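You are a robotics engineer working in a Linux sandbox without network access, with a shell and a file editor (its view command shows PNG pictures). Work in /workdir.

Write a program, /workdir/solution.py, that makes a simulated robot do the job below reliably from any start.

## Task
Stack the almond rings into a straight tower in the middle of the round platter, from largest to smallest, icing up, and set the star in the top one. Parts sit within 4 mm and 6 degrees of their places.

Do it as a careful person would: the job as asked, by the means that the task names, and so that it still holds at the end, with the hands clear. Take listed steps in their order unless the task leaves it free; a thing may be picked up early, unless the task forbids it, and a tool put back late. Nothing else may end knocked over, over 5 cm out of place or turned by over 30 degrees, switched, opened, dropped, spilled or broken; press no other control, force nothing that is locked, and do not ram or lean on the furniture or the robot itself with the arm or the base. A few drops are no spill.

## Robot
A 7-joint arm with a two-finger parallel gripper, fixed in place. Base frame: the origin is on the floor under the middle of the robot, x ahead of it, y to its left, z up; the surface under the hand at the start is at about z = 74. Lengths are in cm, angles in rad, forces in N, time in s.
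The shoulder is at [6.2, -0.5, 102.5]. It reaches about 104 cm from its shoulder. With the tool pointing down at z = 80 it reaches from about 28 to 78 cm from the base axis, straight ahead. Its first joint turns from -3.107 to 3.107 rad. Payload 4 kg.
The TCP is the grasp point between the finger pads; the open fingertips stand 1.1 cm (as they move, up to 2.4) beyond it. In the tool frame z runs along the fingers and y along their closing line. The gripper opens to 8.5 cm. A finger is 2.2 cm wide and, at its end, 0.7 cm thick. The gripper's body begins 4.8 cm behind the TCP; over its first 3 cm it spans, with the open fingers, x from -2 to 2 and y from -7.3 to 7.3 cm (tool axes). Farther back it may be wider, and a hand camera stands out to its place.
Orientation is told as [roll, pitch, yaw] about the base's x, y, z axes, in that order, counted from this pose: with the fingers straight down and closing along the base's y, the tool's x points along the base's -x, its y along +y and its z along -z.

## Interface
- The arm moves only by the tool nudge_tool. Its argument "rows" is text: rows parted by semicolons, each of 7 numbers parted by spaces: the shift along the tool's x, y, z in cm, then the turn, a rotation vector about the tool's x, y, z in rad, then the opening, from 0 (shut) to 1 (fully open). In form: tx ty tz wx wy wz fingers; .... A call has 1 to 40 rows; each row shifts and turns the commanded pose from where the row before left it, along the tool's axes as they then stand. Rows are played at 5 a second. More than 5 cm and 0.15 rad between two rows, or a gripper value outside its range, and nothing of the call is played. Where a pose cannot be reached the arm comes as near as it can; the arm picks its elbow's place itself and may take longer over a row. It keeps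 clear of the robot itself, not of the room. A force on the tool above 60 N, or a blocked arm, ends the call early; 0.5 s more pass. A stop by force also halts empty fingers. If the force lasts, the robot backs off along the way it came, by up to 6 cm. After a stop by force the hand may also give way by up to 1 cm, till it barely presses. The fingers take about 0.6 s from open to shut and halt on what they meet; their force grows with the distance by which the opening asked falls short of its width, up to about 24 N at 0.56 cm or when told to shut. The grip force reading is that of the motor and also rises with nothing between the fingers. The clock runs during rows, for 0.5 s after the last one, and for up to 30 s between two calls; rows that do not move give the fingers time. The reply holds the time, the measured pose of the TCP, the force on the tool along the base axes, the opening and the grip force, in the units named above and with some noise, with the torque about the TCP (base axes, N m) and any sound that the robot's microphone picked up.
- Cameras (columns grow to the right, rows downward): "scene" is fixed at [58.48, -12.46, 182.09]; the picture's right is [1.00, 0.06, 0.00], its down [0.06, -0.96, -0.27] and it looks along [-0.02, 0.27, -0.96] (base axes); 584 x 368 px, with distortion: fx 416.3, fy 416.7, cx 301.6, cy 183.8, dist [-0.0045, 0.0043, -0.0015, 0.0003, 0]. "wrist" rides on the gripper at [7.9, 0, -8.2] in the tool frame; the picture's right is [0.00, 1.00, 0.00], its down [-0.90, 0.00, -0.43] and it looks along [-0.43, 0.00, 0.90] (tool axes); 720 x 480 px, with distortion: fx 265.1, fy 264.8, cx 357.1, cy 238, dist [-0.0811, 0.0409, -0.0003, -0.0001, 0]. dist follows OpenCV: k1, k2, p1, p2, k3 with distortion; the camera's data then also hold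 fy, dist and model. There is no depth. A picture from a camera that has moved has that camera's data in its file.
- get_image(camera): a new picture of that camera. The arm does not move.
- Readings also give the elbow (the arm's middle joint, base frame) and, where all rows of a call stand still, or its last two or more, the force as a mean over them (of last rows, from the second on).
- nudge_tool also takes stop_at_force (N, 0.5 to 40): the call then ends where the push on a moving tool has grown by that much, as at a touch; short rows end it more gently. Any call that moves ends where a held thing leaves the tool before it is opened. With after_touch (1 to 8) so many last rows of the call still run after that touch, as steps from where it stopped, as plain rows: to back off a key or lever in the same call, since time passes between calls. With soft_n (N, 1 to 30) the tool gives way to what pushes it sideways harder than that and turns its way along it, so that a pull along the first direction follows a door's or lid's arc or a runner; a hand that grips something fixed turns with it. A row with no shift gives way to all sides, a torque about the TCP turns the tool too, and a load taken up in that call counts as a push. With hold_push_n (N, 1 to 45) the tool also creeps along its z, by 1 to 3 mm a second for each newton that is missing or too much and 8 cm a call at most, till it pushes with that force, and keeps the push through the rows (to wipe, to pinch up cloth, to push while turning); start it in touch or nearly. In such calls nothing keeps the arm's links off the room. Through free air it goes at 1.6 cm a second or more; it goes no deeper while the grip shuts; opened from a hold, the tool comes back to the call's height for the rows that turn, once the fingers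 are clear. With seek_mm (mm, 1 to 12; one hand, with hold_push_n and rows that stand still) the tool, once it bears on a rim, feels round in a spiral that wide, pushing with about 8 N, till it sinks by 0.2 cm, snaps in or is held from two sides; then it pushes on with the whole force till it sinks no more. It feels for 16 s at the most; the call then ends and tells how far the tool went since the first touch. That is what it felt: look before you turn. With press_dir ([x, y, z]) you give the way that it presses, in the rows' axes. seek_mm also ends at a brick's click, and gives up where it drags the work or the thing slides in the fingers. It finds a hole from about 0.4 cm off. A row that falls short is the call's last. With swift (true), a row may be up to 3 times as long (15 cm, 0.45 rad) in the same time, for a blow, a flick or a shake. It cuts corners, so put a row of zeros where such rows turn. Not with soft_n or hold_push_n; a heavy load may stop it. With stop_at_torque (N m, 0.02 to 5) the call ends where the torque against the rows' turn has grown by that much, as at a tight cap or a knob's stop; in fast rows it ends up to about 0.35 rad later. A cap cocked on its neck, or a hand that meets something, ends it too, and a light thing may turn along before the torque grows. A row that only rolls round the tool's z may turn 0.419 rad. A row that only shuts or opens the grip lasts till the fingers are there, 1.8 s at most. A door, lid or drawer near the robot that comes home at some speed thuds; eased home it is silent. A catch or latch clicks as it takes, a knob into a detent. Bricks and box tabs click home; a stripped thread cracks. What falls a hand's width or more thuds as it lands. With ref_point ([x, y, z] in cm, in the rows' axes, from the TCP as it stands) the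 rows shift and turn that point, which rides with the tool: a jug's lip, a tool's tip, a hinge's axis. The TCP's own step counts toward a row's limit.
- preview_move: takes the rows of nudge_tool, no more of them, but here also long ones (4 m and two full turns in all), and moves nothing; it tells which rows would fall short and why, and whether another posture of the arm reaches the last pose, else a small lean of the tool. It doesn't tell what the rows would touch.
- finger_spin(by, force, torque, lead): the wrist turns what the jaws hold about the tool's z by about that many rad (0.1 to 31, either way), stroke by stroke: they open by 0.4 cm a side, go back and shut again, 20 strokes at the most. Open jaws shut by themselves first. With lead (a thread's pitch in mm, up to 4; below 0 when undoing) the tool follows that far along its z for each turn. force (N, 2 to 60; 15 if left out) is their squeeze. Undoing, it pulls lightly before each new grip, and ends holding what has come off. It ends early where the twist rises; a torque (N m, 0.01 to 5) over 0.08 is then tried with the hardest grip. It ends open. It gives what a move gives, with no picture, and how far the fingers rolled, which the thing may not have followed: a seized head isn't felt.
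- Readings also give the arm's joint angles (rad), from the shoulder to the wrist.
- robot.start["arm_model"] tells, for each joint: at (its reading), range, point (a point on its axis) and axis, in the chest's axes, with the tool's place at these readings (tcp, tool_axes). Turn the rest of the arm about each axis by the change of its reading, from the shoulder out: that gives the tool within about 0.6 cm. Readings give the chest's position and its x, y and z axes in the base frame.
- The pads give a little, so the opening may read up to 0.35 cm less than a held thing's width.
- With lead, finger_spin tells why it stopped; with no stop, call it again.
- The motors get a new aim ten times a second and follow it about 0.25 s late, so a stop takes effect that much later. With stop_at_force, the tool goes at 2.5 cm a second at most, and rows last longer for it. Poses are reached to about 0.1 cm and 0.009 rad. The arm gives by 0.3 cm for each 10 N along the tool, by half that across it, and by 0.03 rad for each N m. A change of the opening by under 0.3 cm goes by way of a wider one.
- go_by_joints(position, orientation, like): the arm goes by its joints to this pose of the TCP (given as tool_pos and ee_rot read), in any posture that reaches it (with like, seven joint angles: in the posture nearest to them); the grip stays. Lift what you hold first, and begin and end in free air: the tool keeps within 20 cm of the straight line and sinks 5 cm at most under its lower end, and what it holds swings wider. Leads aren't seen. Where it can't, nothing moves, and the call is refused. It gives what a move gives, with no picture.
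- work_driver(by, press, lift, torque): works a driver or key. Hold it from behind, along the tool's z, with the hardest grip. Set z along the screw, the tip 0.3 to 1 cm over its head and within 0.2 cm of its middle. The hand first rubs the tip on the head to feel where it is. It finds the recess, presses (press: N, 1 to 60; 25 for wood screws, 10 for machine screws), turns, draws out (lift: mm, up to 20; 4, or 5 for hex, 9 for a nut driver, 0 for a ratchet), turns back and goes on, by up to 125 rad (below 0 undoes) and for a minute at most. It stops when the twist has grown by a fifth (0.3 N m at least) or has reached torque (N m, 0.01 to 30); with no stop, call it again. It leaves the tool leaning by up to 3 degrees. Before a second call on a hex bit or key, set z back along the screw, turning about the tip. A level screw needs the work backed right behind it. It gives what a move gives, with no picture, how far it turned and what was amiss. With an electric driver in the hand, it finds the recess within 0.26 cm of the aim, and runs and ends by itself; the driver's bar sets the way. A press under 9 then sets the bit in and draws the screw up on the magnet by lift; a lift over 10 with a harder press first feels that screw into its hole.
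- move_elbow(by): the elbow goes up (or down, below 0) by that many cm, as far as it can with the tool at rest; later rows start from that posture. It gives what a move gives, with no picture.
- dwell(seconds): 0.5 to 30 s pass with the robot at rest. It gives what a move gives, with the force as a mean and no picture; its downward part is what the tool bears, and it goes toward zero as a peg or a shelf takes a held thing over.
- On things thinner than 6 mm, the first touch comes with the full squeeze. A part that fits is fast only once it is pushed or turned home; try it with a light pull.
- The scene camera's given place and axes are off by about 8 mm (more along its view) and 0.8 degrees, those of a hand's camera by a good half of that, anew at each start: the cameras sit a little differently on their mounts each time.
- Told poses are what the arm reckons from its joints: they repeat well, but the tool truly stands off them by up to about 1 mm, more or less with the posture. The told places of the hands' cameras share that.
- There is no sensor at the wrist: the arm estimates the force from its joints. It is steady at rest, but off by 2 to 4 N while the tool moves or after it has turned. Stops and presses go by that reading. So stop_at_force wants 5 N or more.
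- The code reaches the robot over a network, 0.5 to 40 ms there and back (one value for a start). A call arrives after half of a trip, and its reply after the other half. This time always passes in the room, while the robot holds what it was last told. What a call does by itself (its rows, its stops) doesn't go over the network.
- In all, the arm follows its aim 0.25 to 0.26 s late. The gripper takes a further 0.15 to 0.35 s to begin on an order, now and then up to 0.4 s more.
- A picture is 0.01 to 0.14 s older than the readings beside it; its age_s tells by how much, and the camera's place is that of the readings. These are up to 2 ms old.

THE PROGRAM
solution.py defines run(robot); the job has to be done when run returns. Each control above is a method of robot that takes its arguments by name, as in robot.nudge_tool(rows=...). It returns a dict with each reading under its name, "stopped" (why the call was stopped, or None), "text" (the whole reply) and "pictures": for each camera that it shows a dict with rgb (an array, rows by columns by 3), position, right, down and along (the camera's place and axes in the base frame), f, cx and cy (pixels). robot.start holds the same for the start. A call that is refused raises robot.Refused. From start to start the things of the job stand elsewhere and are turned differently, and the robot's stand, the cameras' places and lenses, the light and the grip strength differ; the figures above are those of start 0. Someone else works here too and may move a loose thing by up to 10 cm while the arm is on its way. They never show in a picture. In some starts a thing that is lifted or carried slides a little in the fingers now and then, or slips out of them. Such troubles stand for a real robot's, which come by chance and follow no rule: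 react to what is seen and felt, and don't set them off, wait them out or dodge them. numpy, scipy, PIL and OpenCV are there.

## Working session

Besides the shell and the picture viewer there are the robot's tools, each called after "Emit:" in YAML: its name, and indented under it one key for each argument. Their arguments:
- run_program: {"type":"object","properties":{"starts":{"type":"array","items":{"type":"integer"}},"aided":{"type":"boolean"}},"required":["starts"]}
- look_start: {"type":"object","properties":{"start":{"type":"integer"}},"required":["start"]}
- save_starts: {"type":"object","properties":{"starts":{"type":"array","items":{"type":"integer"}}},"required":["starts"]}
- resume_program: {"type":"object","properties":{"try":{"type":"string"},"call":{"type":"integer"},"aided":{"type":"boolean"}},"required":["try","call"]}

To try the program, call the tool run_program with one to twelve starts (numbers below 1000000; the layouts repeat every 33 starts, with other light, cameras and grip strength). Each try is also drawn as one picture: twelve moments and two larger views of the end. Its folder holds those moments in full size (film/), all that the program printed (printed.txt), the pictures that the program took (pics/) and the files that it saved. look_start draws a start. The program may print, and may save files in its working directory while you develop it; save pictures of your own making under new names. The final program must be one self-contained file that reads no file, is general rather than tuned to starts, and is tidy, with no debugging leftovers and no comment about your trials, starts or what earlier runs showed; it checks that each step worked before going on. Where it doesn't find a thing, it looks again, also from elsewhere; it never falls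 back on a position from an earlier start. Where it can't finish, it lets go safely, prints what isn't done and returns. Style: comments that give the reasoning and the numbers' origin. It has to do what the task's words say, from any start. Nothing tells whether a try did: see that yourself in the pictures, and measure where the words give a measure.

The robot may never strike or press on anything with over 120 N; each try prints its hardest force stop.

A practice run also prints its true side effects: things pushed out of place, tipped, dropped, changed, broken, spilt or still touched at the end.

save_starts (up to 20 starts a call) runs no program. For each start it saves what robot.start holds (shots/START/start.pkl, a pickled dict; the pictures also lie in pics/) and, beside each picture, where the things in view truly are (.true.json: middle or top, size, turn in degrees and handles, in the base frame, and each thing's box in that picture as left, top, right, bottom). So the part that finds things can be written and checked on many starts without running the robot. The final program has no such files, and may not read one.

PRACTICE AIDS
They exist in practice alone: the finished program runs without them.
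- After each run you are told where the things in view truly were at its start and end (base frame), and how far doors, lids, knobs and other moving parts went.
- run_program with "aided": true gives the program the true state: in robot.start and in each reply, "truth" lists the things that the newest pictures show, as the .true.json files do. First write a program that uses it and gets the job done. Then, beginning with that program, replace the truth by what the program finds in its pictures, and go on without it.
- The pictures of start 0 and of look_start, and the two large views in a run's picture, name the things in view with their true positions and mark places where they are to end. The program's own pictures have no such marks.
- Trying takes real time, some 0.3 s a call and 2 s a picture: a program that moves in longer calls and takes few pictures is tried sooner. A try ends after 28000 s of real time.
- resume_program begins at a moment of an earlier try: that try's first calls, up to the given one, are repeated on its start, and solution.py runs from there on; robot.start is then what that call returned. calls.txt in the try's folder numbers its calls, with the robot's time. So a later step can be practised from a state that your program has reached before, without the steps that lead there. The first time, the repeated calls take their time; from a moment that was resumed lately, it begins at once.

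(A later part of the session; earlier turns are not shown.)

```bash
cd /workdir && ls && cat build.sh && wc -l dev/p1_vision.py dev/p2_job.py dev/v1_clean.py && cat dev/p1_vision.py
```

```text
__pycache__
build.sh
dev
lay.py
mont.py
pics
runs
shots
solution.py
start0
#!/bin/bash
cd /workdir
cat dev/p1_vision.py dev/p2_job.py > solution.py
if [ "$1" != final ]; then cat dev/harness.py >> solution.py; fi
if [ "$1" = chaos ]; then cat dev/chaos.py >> solution.py; echo "CHAOS=lambda part,n: $2" >> solution.py; fi
if [ "$1" = drill ]; then cat dev/drill.py >> solution.py; echo "DRILL=lambda r: $2" >> solution.py; fi
python3 -m py_compile solution.py && wc -l solution.py
   762 dev/p1_vision.py
   722 dev/p2_job.py
  1224 dev/v1_clean.py
  2708 total
"""Stack the almond rings on the platter, largest first, and set the star in the top one.

Everything is measured with the hand camera, which is first calibrated on the platter. A ring is
found by its orange band, then identified and measured by fitting its icing zigzag: that works on
any background, also in the hand and on the tower, and shows that the icing is up. Each part is
measured just before it is gripped, again in the hand over its place, and once more after letting
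go. Lengths are in cm, angles in rad, in the robot's base frame.
"""
import copy
from collections import Counter, namedtuple
from itertools import product

import cv2
import numpy as np
from scipy.optimize import least_squares
from scipy.spatial.transform import Rotation

UP = np.array([0.0, 0.0, 1.0])

# ---- The parts, as measured on them ----

TABLE_Z = 74.0              # from the robot's description; only a first guess, the platter is touched
BOARD_THICK = 1.0
PLATTER_RADIUS, PLATTER_THICK = 9.0, 1.2
# A ring is named by its outer diameter. Its frame is in its middle, with z on the iced side.
RINGS = [round(14.6 - 0.8 * i, 1) for i in range(13)]
RING_WALL, RING_THICK = 1.5, 1.2
# The icing makes this many waves round each ring. Half a wave runs through these five corners,
# given outward and upward from the middle of the wall.
ICING_WAVES = dict(zip(RINGS, [24, 22, 21, 20, 18, 17, 16, 14, 13, 12, 10, 9, 8]))
ICING_OUT = np.array([-0.40, -0.22, 0.54, 0.80, 0.81])
ICING_UP = np.array([0.61, 0.645, 0.605, 0.24, 0.0])
# The star is a flat plate on a round collar with a peg below. Its frame is under the collar, the
# face that comes to rest on the top ring, with x along the plate and z toward the top point.
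STAR = "star"
PEG_LENGTH, COLLAR_RADIUS, COLLAR_THICK = 1.2, 1.88, 0.45
PEG_SHAPE = [(0.74, -PEG_LENGTH), (0.93, -0.95), (1.07, 0), (0.5, 1.2)]     # radius and height, with the stem
COLLAR_SHAPE = [(COLLAR_RADIUS, 0.1), (COLLAR_RADIUS, 0.36)]    # its edge is rounded
PLATE_MIDDLE, PLATE_OUTER, PLATE_INNER, PLATE_THICK = 2.13, 2.05, 1.0, 0.96
STAR_HEIGHT = PEG_LENGTH + PLATE_MIDDLE + PLATE_OUTER
PARTS = RINGS + [STAR]
# The card with the instructions stands behind the board: its foot from the platter's middle, how
# far it leans back for each cm of height, and how far to either side it may reach.
CARD_FOOT, CARD_SLOPE, CARD_REACH = 14.5, 0.5, 31.0


# ---- Geometry ----

def turn(vector):
    return Rotation.from_rotvec(vector).as_matrix()


def turn_between(first, second):
    """The rotation vector, in base axes, that takes the axes `first` to `second`."""
    return Rotation.from_matrix(second @ first.T).as_rotvec()


def unit(v):
    return v / np.maximum(np.linalg.norm(v, axis=-1, keepdims=True), 1e-9)


def wrap(angle):
    return (angle + np.pi) % (2 * np.pi) - np.pi


def way(angle):
    """Level unit vector(s) with this bearing."""
    return np.stack([np.cos(angle), np.sin(angle), np.zeros_like(angle)], -1)


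def circle(count):
    return way(np.linspace(0, 2 * np.pi, count, endpoint=False))


def level_distance(a, b):
    return np.linalg.norm((a - b)[..., :2], axis=-1)


class Pose:
    """A place p and axes R (as columns)."""

    def __init__(self, p=(0, 0, 0), R=None):
        self.p = np.array(p, float)
        self.R = np.eye(3) if R is None else R

    def __mul__(self, other):
        return Pose(self.place(other.p), self.R @ other.R)

    def inverse(self):
        return Pose(-self.R.T @ self.p, self.R.T)

    def place(self, points):
        return points @ self.R.T + self.p

    def place_balls(self, balls):
        return np.c_[self.place(balls[:, :3]), balls[:, 3]]

    def moved(self, shift, rotation=(0, 0, 0)):
        return Pose(self.p + shift, turn(rotation) @ self.R)

    def tilt(self):
        return np.arccos(np.clip(self.R[2, 2], -1, 1))

    def righting(self):
        """The shortest turn that makes its z point up."""
        return unit(np.cross(self.R[:, 2], UP)) * self.tilt()

    def toward(self, other, share):
        return self.moved(share * (other.p - self.p), share * turn_between(self.R, other.R))


FLIP = Pose(R=turn([np.pi, 0, 0]))


def body_balls(part):
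    """Balls that cover a part, as rows of x, y, z and radius in its frame."""
    if part == STAR:
        return np.array([[0, 0, z, PLATE_OUTER] for z in (PLATE_OUTER - PEG_LENGTH, PLATE_MIDDLE)])
    return np.c_[circle(48) * (part - RING_WALL) / 2, np.full(48, RING_WALL / 2)]


def underside(part, pose):
    """The height of a part's lowest point."""
    if part == STAR:
        return pose.place(np.vstack(STAR_PIECES))[:, 2].min()
    return pose.p[2] - (part - RING_THICK) / 2 * np.sin(pose.tilt()) - RING_THICK / 2


# ---- Pictures ----

def blur(image, sigma):
    return cv2.GaussianBlur(image, (0, 0), sigma)


def disc(size):
    return cv2.getStructuringElement(cv2.MORPH_ELLIPSE, (size, size))


def sample(image, uv):
    """Bilinear values at any array of pixel places; 0 outside the picture."""
    flat = np.clip(uv.reshape(-1, 2), -9, 9000).astype(np.float32)
    # remap wants a map that is shaped like a picture.
    padded = np.vstack([flat, np.zeros((256 - len(flat) % 256, 2), np.float32)]).reshape(-1, 256, 2)
    return cv2.remap(image, padded, None, cv2.INTER_LINEAR).ravel()[:len(flat)].reshape(uv.shape[:-1])


class View:
    """A picture with its camera. Colours are kept as ratios, which change little with the light."""

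    def __init__(self, picture, mount, on_hand=True):
        self.lens = picture
        axes = np.array([picture["right"], picture["down"], picture["along"]], float).T
        self.told = Pose(picture["position"], Rotation.from_matrix(axes).as_matrix())
        self.camera = self.told * mount
        self.rgb = red, green, blue = cv2.split(blur(picture["rgb"].astype(np.float32), 0.6))
        self.orange = (red - blue) / (red + blue + 20)      # rings 0.5, wood 0.25, board 0
        self.redness = (red - green) / (red + green + 20)   # platter's rim 0.5, rings 0.17
        self.gold = (green - blue) / (red + blue + 20)      # star 0.45, rings 0.27, wood 0.15
        # Icing is a light line, at most 4 pixels wide, on dough that has little blue in it.
        self.icing = blur(cv2.morphologyEx(blue, cv2.MORPH_TOPHAT, disc(9)), 0.7) / (blur(red, 2) + 30)
        self.soft_icing = blur(np.minimum(self.icing, 0.25), 1.3)
        self.clear = np.ones_like(red)
        if on_hand:
            # The gripper is the black patch that hangs on the picture's lower edge.
            bright = np.maximum(red, blue)
            dark = (bright < 0.4 * np.median(bright[:len(bright) // 2])) & (self.orange < 0.22)
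            labels = cv2.connectedComponents(cv2.morphologyEx(dark.astype(np.uint8), cv2.MORPH_OPEN, disc(3)))[1]
            self.clear -= cv2.dilate(np.isin(labels, labels[-1][labels[-1] > 0]).astype(np.float32), disc(11))

    def project(self, points):
        local = (points - self.camera.p) @ self.camera.R
        depth = np.maximum(local[..., 2], 1e-3)
        x, y = local[..., 0] / depth, local[..., 1] / depth
        k1, k2, p1, p2, k3 = self.lens.get("dist", np.zeros(5))
        r2 = x * x + y * y
        # Far outside the picture the lens polynomial means nothing and could fold back into it.
        capped = np.minimum(r2, 4.0)
        gain = 1 + capped * (k1 + capped * (k2 + capped * k3))
        u = x * gain + 2 * p1 * x * y + p2 * (r2 + 2 * x * x)
        v = y * gain + 2 * p2 * x * y + p1 * (r2 + 2 * y * y)
        f = self.lens["f"]
        return np.stack([f * u + self.lens["cx"], self.lens.get("fy", f) * v + self.lens["cy"]], -1)

    def sees(self, points):
        return sample(self.clear, self.project(points)) > 0.99

    def across(self, points, tangents):
        """Pixels of points on a curve, and the directions square to the curve there."""
        uv = self.project(points)
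        return uv, unit(self.project(points + 0.01 * tangents) - uv)[:, ::-1] * [1, -1]

    def pixels_per_cm(self, point):
        return self.lens["f"] / max((point - self.camera.p) @ self.camera.R[:, 2], 1.0)

    def at_height(self, point, z):
        """The point at height z that lies on the same line of sight."""
        sight = point - self.camera.p
        return point + sight * (z - point[2]) / sight[2]

    def looks_at(self, z):
        return self.at_height(self.camera.p + self.camera.R[:, 2], z)

    def plan(self, z, half, step):
        """A level grid at height z round the place looked at, and its pixels: a view from above."""
        middle = self.looks_at(z)
        ticks = np.arange(-half, half + step / 2, step)
        x, y = np.meshgrid(middle[0] + ticks, middle[1] + ticks)
        grid = np.stack([x, y, np.full_like(x, z)], -1)
        return grid, self.project(grid)

    def without(self, balls):
        """This view with the pixels struck out that these balls cover."""
        other = copy.copy(self)
        other.clear = self.clear.copy()
        for ball, (u, v) in zip(balls, np.clip(self.project(balls[:, :3]), -9000, 9000)):
            # 1.3: the wide lens stretches things that lie off its axis.
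            cv2.circle(other.clear, (int(u), int(v)), int(1.3 * ball[3] * self.pixels_per_cm(ball[:3])), 0, -1)
        return other


def band_mean(image, shown, inner, outer, step):
    """For each cell of a plan: the mean over a round band about it, and the share of it in sight."""
    ticks = np.arange(-int(outer / step) - 1, int(outer / step) + 2) * step
    radius = np.hypot(*np.meshgrid(ticks, ticks))
    band = np.clip(np.minimum(radius - inner, outer - radius) / step + 0.5, 0, 1).astype(np.float32)
    band /= band.sum()
    total, share = (cv2.filter2D(a, -1, band, borderType=cv2.BORDER_CONSTANT) for a in (image * shown, shown))
    return total / np.maximum(share, 0.05), share


def best_cells(score, grid, least, count, apart):
    """Up to `count` (score, point) at the peaks of a plan's score."""
    score, found = score.copy(), []
    while len(found) < count and score.max() > least:
        cell = np.unravel_index(score.argmax(), score.shape)
        found.append((score[cell], grid[cell]))
        score[level_distance(grid, grid[cell]) < apart] = -1
    return found


# ---- Fitting a model to a picture ----

# match: share of the model's line in sight that the picture bears out. seen: share in sight.
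Fit = namedtuple("Fit", "pose match seen")
NO_FIT = Fit(None, 0.0, 0.0)
# From close by, the right ring matches 0.85 to 1; the next size or a chance pattern stays near 0.6.
SURE, LIKELY = 0.88, 0.77
# The star's outline is partly lost against shadows and wood, and from afar it is small.
STAR_LIKELY, STAR_POSSIBLE = 0.58, 0.45
# How firmly a fit keeps to its start (squared pixels per squared cm or rad): x, y, z, two tilts, yaw.
FREE = np.array([2, 2, 2, 50, 50, 50.0])
RESTING = np.array([2, 2, 1e4, 1e5, 1e5, 50])
PINCHED = np.array([300, 300, 2, 5e3, 5e3, 1e4])    # between the pads a thing can mainly slide down


def peaks(profiles, offsets):
    """Place and height of each row's peak, to a fraction of a step; height 0 if it is at an end."""
    best = profiles.argmax(1)
    i = np.clip(best, 1, len(offsets) - 2)
    a, b, c = (profiles[np.arange(len(i)), i + k] for k in (-1, 0, 1))
    fraction = np.clip(0.5 * (a - c) / np.minimum(a - 2 * b + c, -1e-9), -1, 1)
    return offsets[i] + fraction * (offsets[1] - offsets[0]), np.where(best == i, b, 0)


def fall_across(image, uv, normal, offsets, half):
    """How much the image drops outward over 2 * half pixels, at offsets along each normal."""
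    line = uv[:, None] + offsets[:, None] * normal[:, None]
    return sample(image, line - half * normal[:, None]) - sample(image, line + half * normal[:, None])


def adjust(view, pose, points, target, normal, found, span, stiffness):
    """Gauss-Newton steps that bring model points onto the lines found; stray ones count little."""
    start = pose
    for _ in range(4):
        world = pose.place(points)
        uv = view.project(world)
        error = np.sum((target - uv) * normal, 1)
        slope = 1e3 * np.stack([np.sum((view.project(world + 1e-3 * e) - uv) * normal, 1) for e in np.eye(3)], 1)
        jacobian = np.hstack([slope, np.cross(world - pose.p, slope)])
        weighted = jacobian.T * (found / (1 + (3 * error / span) ** 2))
        gone = np.r_[pose.p - start.p, turn_between(start.R, pose.R)]
        step = np.linalg.solve(weighted @ jacobian + np.diag(stiffness), weighted @ error - stiffness * gone)
        pose = pose.moved(step[:3], step[3:])
    return pose, error


def shift_grid(spread):
    """Level shifts, 2 mm apart: from within 1 mm a fit finds its way."""
    ticks = np.arange(-spread, spread + 0.01, 0.2)
    return np.array([[x, y, 0] for x in ticks for y in ticks])


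def better(*fits):
    return max(fits, key=lambda fit: fit.match)


def best_fit(ranked, fit, tries):
    """Refine the best-scored (score, pose) pairs until one is beyond doubt."""
    best = NO_FIT
    for _, pose in sorted(ranked, key=lambda pair: -pair[0])[:tries]:
        best = better(best, fit(pose))
        if best.match > SURE:
            break
    return best


# ---- Rings ----

def icing_line(size):
    """Points along a ring's icing, with the line's direction and the dough's normal at each."""
    k = np.arange(8 * ICING_WAVES[size] + 1)
    corner = np.abs((k + 4) % 8 - 4)
    outward = way(k * 2 * np.pi / k[-1])
    offset = outward * ICING_OUT[corner, None] + UP * ICING_UP[corner, None]
    line = outward * (size - RING_WALL) / 2 + offset

    def two_per_stroke(a):
        return np.concatenate([0.75 * a[:-1] + 0.25 * a[1:], 0.25 * a[:-1] + 0.75 * a[1:]])

    return two_per_stroke(line), np.tile(unit(np.diff(line, axis=0)), (2, 1)), unit(two_per_stroke(offset))


ICING = {size: icing_line(size) for size in RINGS}
FEWEST_POINTS = 25      # about two waves of icing, or a third of the star's outline


def icing_in_sight(view, size, pose):
    points, tangents, normals = ICING[size]
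    world = pose.place(points)
    facing = np.sum(unit(view.camera.p - world) * (normals @ pose.R.T), 1) > 0.3
    shown = facing & view.sees(world)
    return points[shown], tangents[shown], shown.sum() / max(facing.sum(), 1)


def fit_ring(view, size, pose, stiffness=FREE):
    scale = view.pixels_per_cm(pose.p)
    # The strokes lie 6 mm or more apart, so a stroke is sought within 3 mm at the most.
    for reach in (0.3, 0.25, 0.25, 0.18, 0.12, 0.12):
< truncated lines 361-503 >
...(normals, first)], 1)
        points = centres[:, None] + circle(32)[:, :2] @ plane * (self.size - RING_WALL) / 2
        return np.array([sample(values, view.project(points)) for view, values in zip(self.views, self.maps)])

    def trace(self):
        """The pose of a ring that runs along the bands, or None. Its z is on either side."""
        rng, radius = np.random.default_rng(0), (self.size - RING_WALL) / 2
        points = self.views[0].looks_at(self.z) + rng.uniform([-24, -24, -BOARD_THICK], [24, 24, self.size], (400000, 3))
        values = np.array([sample(values, view.project(points)) for view, values in zip(self.views, self.maps)])
        points = points[(values.max(0) > 0.3) & (values.min(0) > -0.1)]
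        if not len(points):
            return None
        # Draw rings at random through these points, then again and again near the best of them.
        normals = unit(rng.normal(size=(60000, 3)) + UP * rng.uniform(0, 4, (60000, 1)))
        centres = rng.choice(points, len(normals)) + radius * unit(np.cross(normals, rng.normal(size=normals.shape)))
        for spread in 0.6 * 0.7 ** np.arange(9):
            above_board = centres[:, 2] - radius * np.hypot(*normals.T[:2]) - self.z
            # It can't be under the table, and of two equal fits the one that rests is meant.
            score = (self.support(centres, normals).mean((0, 2)) - (above_board < -BOARD_THICK - 0.3)
                     - 0.004 * np.abs(above_board))
            best = np.tile(np.argsort(-score)[:150], 30)
            pose = Pose(centres[best[0]], turn(unit(np.cross(UP, normals[best[0]])) * np.arccos(normals[best[0], 2])))
            centres = centres[best] + rng.normal(0, spread, (len(best), 3))
            normals = unit(normals[best] + rng.normal(0, spread / radius, (len(best), 3)))
        values = self.support(pose.p[None], pose.R[None, :, 2])
        if np.mean(values > 0.1) < 0.25 or np.mean(values < -0.1) > 0.08:
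            return None
        # A trace is good to some 4 mm, while a ring that lies on another is raised by 12 on one side.
        for z in (self.z, self.z - BOARD_THICK):
            if radius * np.sin(pose.tilt()) + abs(pose.p[2] - z) < 0.7:
                return Pose([*pose.p[:2], z])
        return pose


def settle_side(views, size, pose):
    """A traced ring's pose with z on its iced side, or None if the views don't tell."""
    sides = [pose, pose * FLIP]
    facing = [(view, side) for view in views for side in sides if unit(view.camera.p - side.p) @ side.R[:, 2] > 0.3]
    fits = [match_ring(view, size, [side.moved(0, way(k) * 0.07 * (k > 0)) for k in range(7)], 0.6)
            for view, side in facing]
    iced = better(NO_FIT, *(fit for fit in fits if fit.seen > 0.4))
    if iced.match > LIKELY:
        return iced.pose
    for view, side in facing:
        face = side.place(circle(200) * (size - RING_WALL) / 2 + UP * RING_THICK / 2)
        face = face[view.sees(face)]
        # Icing would cover a quarter of this circle or more.
        if len(face) > 100 and np.mean(sample(view.icing, view.project(face)) > 0.06) < 0.07:
            return side * FLIP
    return None


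# ---- The platter ----

RIM = circle(180)


def platter_outline(eye, top):
    """The platter's outline from this eye: the upper edge on the far side, the foot on the near."""
    # Its edges are rounded by 1.6 mm, and its lowest 2 mm are lost in its own shadow.
    rounding, height = 0.16, PLATTER_THICK - 0.2
    middle = top - UP * height / 2 + RIM * (PLATTER_RADIUS - 0.03 - rounding)
    sight = eye - middle
    normal = unit(RIM * sight[:, 2:] - UP * np.sum(sight * RIM, 1)[:, None])
    return middle + UP * np.clip(20 * normal[:, 2:], -1, 1) * (height / 2 - rounding) + normal * rounding


def platter_edges(view, top, reach):
    """Where the red rim ends, within `reach` of the outline: pixels, outward directions, found."""
    points = platter_outline(view.camera.p, top)
    uv, normal = view.across(points, np.cross(UP, RIM))
    normal *= np.sign(np.sum((uv - view.project(top)) * normal, 1))[:, None]
    span = max(reach * view.pixels_per_cm(top), 2.0)
    offsets = np.arange(-span, span, 0.25)
    line = uv[:, None] + offsets[:, None] * normal[:, None]
    # The edge is placed by a colour difference: a ratio would push it toward the darker side.
    fall = fall_across(view.rgb[0] - view.rgb[1], uv, normal, offsets, 0.75)
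    inside, outside = (sample(view.redness, line + k * normal[:, None]) for k in (-1.5, 3))
    board_beyond = sample(view.orange, line + 3 * normal[:, None]) < 0.3
    shift, height = peaks(fall * ((inside > 0.25) & (outside < 0.5 * inside) & board_beyond), offsets)
    return uv + shift[:, None] * normal, normal, (height > 4) & view.sees(points)


def rim_misfit(view, top, edges):
    pixels, normal, found = edges
    return np.sum((view.project(platter_outline(view.camera.p, top)) - pixels) * normal, 1)[found]


def fit_platter(view, top, reaches=(0.6, 0.2), free=2):
    """The middle of the platter's top (free=3: its height too), or None under a fifth of the rim."""
    for reach in reaches:
        edges = platter_edges(view, top, reach)
        if edges[2].mean() < 0.2:
            return None
        result = least_squares(lambda x, t=top, e=edges: rim_misfit(view, t + x @ np.eye(3)[:free], e),
                               np.zeros(free), loss="cauchy", f_scale=1 + 3 * reach)
        top = top + result.x @ np.eye(3)[:free]
    return top if np.sum(np.abs(result.fun) < 1.0) > 0.2 * len(RIM) else None


def spot_platter(view, z):
    """(score, rough middle) of the best red circle of the platter's size."""
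    step = 0.4
    grid, uv = view.plan(z, 70, step)
    shown = sample(view.clear, uv)
    # Red, but neither orange nor brown: in those the green lies well above the blue.
    red = np.clip(sample(view.redness - 1.5 * np.maximum(view.gold, 0), uv), 0, 0.4)
    rim, share = band_mean(red, shown, PLATTER_RADIUS - 0.7, PLATTER_RADIUS + 0.4, step)
    inside = band_mean(red, shown, PLATTER_RADIUS - 3, PLATTER_RADIUS - 1.5, step)[0]
    outside = band_mean(red, shown, PLATTER_RADIUS + 1.5, PLATTER_RADIUS + 3, step)[0]
    return best_cells((rim - inside - outside) * np.clip(share / 0.7, 0, 1), grid, -np.inf, 1, 1)[0]


def find_platter(view, z):
    """The middle of the platter's top, at about height z, or None. The camera may be uncalibrated."""
    top = fit_platter(view, spot_platter(view, z)[1], (1.5, 0.6, 0.2), free=3)
    return top if top is not None and abs(top[2] - z) < 4 else None


def calibrate(views, top):
    """The camera's offset from its told pose and the platter's middle, from views at several turns.

    The height of the platter's top is given. Also returns the worst view's median misfit (pixels).
    """
    def apply(x):
        mount = Pose(x[:3], turn(x[3:6]))
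        for view in views:
            view.camera = view.told * mount
        return mount, top + np.r_[x[6:], 0]

    def misfits(x, edges):
        middle = apply(x)[1]
        return [rim_misfit(view, middle, found) for view, found in zip(views, edges)]

    # The told pose is good to some 5 mm and half a degree.
    doubt = np.array([0.5, 0.5, 0.5, 0.008, 0.008, 0.008])
    x = np.zeros(8)
    for reach in (1.5, 0.6, 0.2):
        middle = apply(x)[1]
        edges = [platter_edges(view, middle, reach) for view in views]
        x = least_squares(lambda y, e=edges: np.concatenate(misfits(y, e) + [y[:6] / doubt]), x,
                          loss="soft_l1", x_scale=np.r_[doubt, 1, 1]).x
    worst = max(np.median(np.abs(m)) if len(m) > len(RIM) / 4 else np.inf for m in misfits(x, edges))
    return (*apply(x), worst)


def board_bearing(view, z, rough):
    """The bearing square to the board's long edges, which are the longest straight lines about."""
    grid, uv = view.plan(z, 35, 0.2)
    rise = np.gradient(blur(sample(view.orange, uv), 1.5))
    shown = cv2.erode(sample(view.clear, uv), disc(15)) > 0.99
    strong = shown & (np.hypot(*rise) > 0.015)
    points, slope = grid[strong], np.arctan2(rise[0], rise[1])[strong]

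    def longest_line(bearing):
        along = points[np.abs(np.sin(slope - bearing)) < 0.2] @ way(bearing)
        return np.bincount(((along - along.min()) / 0.5).astype(int)).max() if len(along) else 0

    return max(rough + np.arange(-0.75, 0.75, 0.01), key=longest_line)


# ---- The star ----

def star_pieces():
    """Corners of the star's convex pieces: peg, collar and five points."""
    def turned(shape):
        return np.vstack([circle(36) * radius + UP * z for radius, z in shape])

    def point(k):
        corners = [(0, 0), (PLATE_INNER, k - 0.5), (PLATE_OUTER, k), (PLATE_INNER, k + 0.5)]
        return np.array([[r * np.sin(0.4 * np.pi * a), side * PLATE_THICK / 2, PLATE_MIDDLE + r * np.cos(0.4 * np.pi * a)]
                         for r, a in corners for side in (-1, 1)])

    return [turned(PEG_SHAPE), turned(COLLAR_SHAPE)] + [point(k) for k in range(5)]


STAR_PIECES = star_pieces()
# The faces of its convex hull on which it may lie, as tilt and spin about its axis: on peg and
# collar, on collar and one point, on collar and two points, and on two points with the peg in the air.
STAR_RESTS = [(0.87, k * np.pi / 9) for k in range(9)] + [(1.54, 0), (1.92, 1.36), (1.92, -1.36), (2.51, 0)]


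def star_outline(view, pose):
    """Points in sight on the star's outline (its own frame), their outward directions, their share."""
    points, normals, hulls = [], [], []
    for piece in STAR_PIECES:
        uv = view.project(pose.place(piece))
        order = cv2.convexHull(uv.astype(np.float32), returnPoints=False).ravel()
        sides = np.roll(uv[order], -1, 0) - uv[order]
        outward = unit(sides[:, ::-1] * [1, -1])
        hulls.append((outward, np.sum(outward * uv[order], 1)))
        for a, b, length, normal in zip(order, np.roll(order, -1), np.linalg.norm(sides, axis=1), outward):
            count = int(np.clip(length / 2.5, 1, 12))
            points += [piece[a] + (piece[b] - piece[a]) * (k + 0.5) / count for k in range(count)]
            normals += [normal] * count
    points, normals = np.array(points), np.array(normals)
    beyond = view.project(pose.place(points)) + 1.5 * normals
    outer = np.all([(beyond @ outward.T - limit).max(1) > 0 for outward, limit in hulls], 0)
    shown = outer & view.sees(pose.place(points))
    return points[shown], normals[shown], shown.sum() / max(outer.sum(), 1)


def fit_star(view, pose, stiffness):
    scale = view.pixels_per_cm(pose.p)
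    for reach in (0.4, 0.3, 0.2, 0.12):
        points, normal, seen = star_outline(view, pose)
        if len(points) < FEWEST_POINTS / 2:
            return NO_FIT
        span = max(reach * scale, 2.0)
        offsets = np.linspace(-span, span, 25)
        uv = view.project(pose.place(points))
        # The sharpest change of colour among those where the gold ends.
        contrast = np.sqrt(sum(fall_across(channel, uv, normal, offsets, 0.75) ** 2 for channel in view.rgb))
        shift, height = peaks(contrast * np.clip(fall_across(view.gold, uv, normal, offsets, 2) / 0.1, 0, 1), offsets)
        edge = uv + shift[:, None] * normal
        found = (height > 5) & (sample(view.gold, edge - 2 * normal) > 0.27)
        pose, error = adjust(view, pose, points, edge, normal, found, span, stiffness)
    return Fit(pose, np.mean(found & (np.abs(error) < max(0.8, 0.06 * scale))), seen)


def rank_stars(view, guesses, spread):
    """(score, pose) for each guess, shifted to where it has the most gold inside its outline and not outside."""
    shifts, ranked = shift_grid(spread), []
    for guess in guesses:
        points, normal, _ = star_outline(view, guess)
        if len(points) >= FEWEST_POINTS / 2:
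            uv = view.project(guess.place(points) + shifts[:, None])
            scores = (sample(view.gold, uv - 2.5 * normal) - sample(view.gold, uv + 2.5 * normal)).mean(1)
            ranked.append((scores.max(), guess.moved(shifts[scores.argmax()])))
    return ranked


def match_star(view, guesses, spread, stiffness, tries=3):
    return best_fit(rank_stars(view, guesses, spread), lambda pose: fit_star(view, pose, stiffness), tries)


def by_silhouette(view, fit):
    """A fit of the star, rated anew by the share of its outline that has gold just inside and none outside."""
    if fit.pose is None:
        return fit
    points, normal, seen = star_outline(view, fit.pose)
    uv, step = view.project(fit.pose.place(points)), normal * max(0.15 * view.pixels_per_cm(fit.pose.p), 1.5)
    return Fit(fit.pose, np.mean(sample(view.gold, uv - step) - sample(view.gold, uv + step) > 0.08), seen)


def match_fallen_star(view, point, floor):
    """The best of the ways in which the star may lie about this point. Its facets would blur a finer rating."""
    guesses = []
    for (tilt, spin), yaw in product(STAR_RESTS, np.arange(24) * np.pi / 12):
        pose = Pose(R=turn(UP * yaw) @ turn([0, tilt, 0]) @ turn(UP * spin)) * Pose(-UP * 0.9)      # about its middle
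        guesses.append(pose.moved(view.at_height(point, floor - underside(STAR, pose))))
    ranked = sorted(rank_stars(view, guesses, 1.4), key=lambda pair: -pair[0])[:15]
    return better(NO_FIT, *(by_silhouette(view, fit_star(view, pose, RESTING)) for _, pose in ranked))


def measure_star(view, point, floors, maybe_fallen=False):
    """The fit of the star where its collar shows at this point, standing on one of these floors or fallen."""
    yaws = [turn(UP * yaw) for yaw in np.arange(12) * np.pi / 12]
    fit = better(*(match_star(view, [Pose(view.at_height(point, z + PEG_LENGTH), yaw) for yaw in yaws], 1.2, RESTING)
                   for z in floors))
    if not maybe_fallen or fit.pose is None or fit.match > LIKELY:
        return fit
    # With wood all round it, it lies on the table, the lowest floor.
    on_wood = np.median(sample(view.orange, view.project(point + circle(24) * 3.5))) > 0.13
    fallen = match_fallen_star(view, point, min(floors) if on_wood else max(floors))
    if fallen.match > max(0.85, by_silhouette(view, fit).match + 0.05):
        return fallen
    # A fit that is free to tilt always gains a little, so it has to be clearly the better one.
    aslant = fit_star(view, fit.pose, FREE)
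    return aslant if aslant.match > fit.match + 0.1 else fit


def find_star(view, floors, maybe_fallen=False):
    """The best fit of the star at the most golden spots of the view."""
    step = 0.25
    grid, uv = view.plan(np.median(floors) + PEG_LENGTH + 0.5, 32, step)
    gold, shown = sample(view.gold, uv), sample(view.clear, uv)
    core, share = band_mean(gold, shown, -1, 1.4, step)
    score = (core - band_mean(gold, shown, 3.0, 4.5, step)[0] / 2) * (share > 0.7)
    fits = [measure_star(view, point - UP * 0.5, floors, maybe_fallen) for _, point in best_cells(score, grid, 0.22, 2, 4.0)]
    # A piece of its outline would suit many a thing.
    return better(NO_FIT, *(fit for fit in fits if fit.seen > 0.7))
```

```bash
cd /workdir && sed -n 355,510p dev/p1_vision.py
```

```text
    ranked = []
    for guess in guesses:
        points = icing_in_sight(view, size, guess)[0]
        if len(points) < FEWEST_POINTS:
            continue
        points = points[np.linspace(0, len(points) - 1, min(len(points), 90)).astype(int)]
        world = np.array([(guess * spin).place(points) for spin in spins])
        scores = sample(view.soft_icing, view.project(world[:, None] + shifts[:, None])).mean(2)
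        for _ in range(2):
            i, j = np.unravel_index(scores.argmax(), scores.shape)
            ranked.append((scores[i, j], (guess * spins[i]).moved(shifts[j])))
            scores[:, np.linalg.norm(shifts - shifts[j], axis=1) < 0.3] = -1
    return best_fit(ranked, lambda pose: fit_ring(view, size, pose), tries)


def ring_candidates(view, sizes, z):
    """(size, middle) of the bands that are more orange than both their sides, best first."""
    step = 0.25
    grid, uv = view.plan(z, 32, step)
    orange, shown = sample(view.orange, uv), sample(view.clear, uv)
    found = []
    for size in sizes:
        radius = (size - RING_WALL) / 2
        wall, share = band_mean(orange, shown, radius - 0.5, radius + 0.5, step)
        inside = band_mean(orange, shown, radius - 1.75, radius - 1.2, step)[0]
        outside = band_mean(orange, shown, radius + 1.2, radius + 1.75, step)[0]
        score = (wall - (inside + outside) / 2) * np.clip(share / 0.6, 0, 1)
        found += [(value, size, point) for value, point in best_cells(score, grid, 0.1, 4, 2.0)]
    return [(size, point) for _, size, point in sorted(found, key=lambda item: -item[0])]


def askew(view, point, heights, tilts):
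    """Guessed poses for a ring that shows at `point` but may lie higher, lower or aslant."""
    turns = [np.zeros(3)] + [axis * tilt for tilt in tilts for axis in circle(8)]
    return [Pose(view.at_height(point, z), turn(vector)) for z in heights for vector in turns]


def measure_ring(view, size, pose):
    """The fit of a ring within about 1 cm and 0.25 rad of this pose."""
    fit = match_ring(view, size, [pose], 0.8)
    if fit.match < SURE:
        guesses = askew(view, pose.p, pose.p[2] + np.arange(-1.2, 0.5, 0.4), [0.1, 0.2])
        fit = better(fit, match_ring(view, size, guesses, 1.0, 8))
    return fit


def identified(fit, least=LIKELY):
    """A short arc would suit the next size too; the count of waves shows only on a long one."""
    return fit.match > least and fit.seen > 0.65


def find_rings(view, sizes, z):
    """{size: pose} for those of these rings that lie in the view, flat or nearly, about height z."""
    found, doubtful = {}, []

    def unclaimed(size, point):
        return size not in found and all(abs(size - other) > 2 * RING_WALL or level_distance(point, pose.p) > 2
                                         for other, pose in found.items())

    for size, point in ring_candidates(view, sizes, z):
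        if unclaimed(size, point):
            fit = match_ring(view, size, [Pose(point)], 0.4, 2)
            if identified(fit, SURE):
                found[size] = fit.pose
            elif fit.seen > 0.5:
                doubtful.append((size, point, fit))
    # The rest may hang over the board's edge, or lie on the table beside it.
    fits = [(size, better(fit, match_ring(view, size, askew(view, point, [z - BOARD_THICK, z - 0.2], [0.14]), 0.4, 3)))
            for size, point, fit in doubtful if unclaimed(size, point)]
    for size, fit in sorted(fits, key=lambda pair: -pair[1].match):
        if identified(fit) and unclaimed(size, fit.pose.p):
            found[size] = fit.pose
    return found


def leaning_poses(size, platter):
    """The poses in which a ring leans, icing outward, on the platter or on the tower of larger rings."""
    below = RINGS.index(size)
    # Its foot is on the board or the platter or, if it is steep, on a ledge of the tower.
    stands = [*product(np.arange(0.4, 1.5, 0.15), (-PLATTER_THICK, 0)),
              *product((1.2, 1.35), RING_THICK * np.arange(1, below))]
    poses = []
    for tilt, floor in stands:
        pose = Pose(R=turn([0, tilt, 0]))
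        pose = pose.moved(UP * (floor - underside(size, pose)))
        x, y, z = pose.place(body_balls(size)[:, :3]).T
        tower = np.interp(z, RING_THICK * (np.arange(len(RINGS)) + 0.5), RINGS) / 2
        radius = np.where(z < 0.45, PLATTER_RADIUS, tower * (z < RING_THICK * below + 0.45))
        # So far out that its wall just touches.
        out = np.max(np.sqrt(np.maximum((radius + RING_THICK / 2) ** 2 - y * y, 0)) - x)
        poses += [Pose(platter, turn(UP * k)) * pose.moved([out, 0, 0]) for k in np.arange(0, 2 * np.pi, 0.15)]
    return poses


def find_ring_at_tower(view, size, platter):
    """The pose of a ring that fell on the tower or against it, or None. No band stands out there."""
    seat = platter + UP * RING_THICK * (RINGS.index(size) + 0.5)
    tipped = askew(view, seat, seat[2] + np.array([-0.4, 0.2, 0.8]), [0.12, 0.25, 0.4])
    leaning = [pose for pose in leaning_poses(size, platter) if unit(view.camera.p - pose.p) @ pose.R[:, 2] > 0.1]
    for guesses, spread in (([Pose(seat)], 3.0), (tipped, 2.4), (leaning, 1.0)):
        fit = match_ring(view, size, guesses, spread, 12)
        if identified(fit):
            return fit.pose
    return None


class Bands:
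    """Narrow bands of dough in several views, from which all known parts are struck out.

    They show a fallen ring however it lies, also on edge or with its icing down.
    """

    def __init__(self, views, size, z):
        self.views, self.size, self.z = views, size, z
        self.maps = []
        for view in views:
            scale = view.pixels_per_cm(view.looks_at(z))
            dough = np.maximum(cv2.morphologyEx(view.orange, cv2.MORPH_CLOSE, disc(7)), 0) * view.clear
            band = cv2.morphologyEx(dough, cv2.MORPH_TOPHAT, disc(int(2.5 * RING_WALL * scale) | 1))
            # A ring stands out by 0.15 on wood and by more on the board. The map runs from -0.5 on
            # bare ground to 0.5 along a band's middle, and is 0 where nothing can be told.
            self.maps.append(blur((np.minimum(band / 0.17, 1) - 0.5) * view.clear, 0.3 * scale))

    def support(self, centres, normals):
        """The maps' values round rings with these middles and axes: (view, ring, point)."""
        first = unit(np.cross(normals, [1.0, 0.01, 0.0]))
        plane = np.stack([first, np.cross(normals, first)], 1)
        points = centres[:, None] + circle(32)[:, :2] @ plane * (self.size - RING_WALL) / 2
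        return np.array([sample(values, view.project(points)) for view, values in zip(self.views, self.maps)])

    def trace(self):
        """The pose of a ring that runs along the bands, or None. Its z is on either side."""
        rng, radius = np.random.default_rng(0), (self.size - RING_WALL) / 2
        points = self.views[0].looks_at(self.z) + rng.uniform([-24, -24, -BOARD_THICK], [24, 24, self.size], (400000, 3))
        values = np.array([sample(values, view.project(points)) for view, values in zip(self.views, self.maps)])
        points = points[(values.max(0) > 0.3) & (values.min(0) > -0.1)]
        if not len(points):
            return None
        # Draw rings at random through these points, then again and again near the best of them.
        normals = unit(rng.normal(size=(60000, 3)) + UP * rng.uniform(0, 4, (60000, 1)))
        centres = rng.choice(points, len(normals)) + radius * unit(np.cross(normals, rng.normal(size=normals.shape)))
        for spread in 0.6 * 0.7 ** np.arange(9):
            above_board = centres[:, 2] - radius * np.hypot(*normals.T[:2]) - self.z
            # It can't be under the table, and of two equal fits the one that rests is meant.
            score = (self.support(centres, normals).mean((0, 2)) - (above_board < -BOARD_THICK - 0.3)
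                     - 0.004 * np.abs(above_board))
            best = np.tile(np.argsort(-score)[:150], 30)
            pose = Pose(centres[best[0]], turn(unit(np.cross(UP, normals[best[0]])) * np.arccos(normals[best[0], 2])))
            centres = centres[best] + rng.normal(0, spread, (len(best), 3))
            normals = unit(normals[best] + rng.normal(0, spread / radius, (len(best), 3)))
        values = self.support(pose.p[None], pose.R[None, :, 2])
        if np.mean(values > 0.1) < 0.25 or np.mean(values < -0.1) > 0.08:
            return None
        # A trace is good to some 4 mm, while a ring that lies on another is raised by 12 on one side.
        for z in (self.z, self.z - BOARD_THICK):
            if radius * np.sin(pose.tilt()) + abs(pose.p[2] - z) < 0.7:
```

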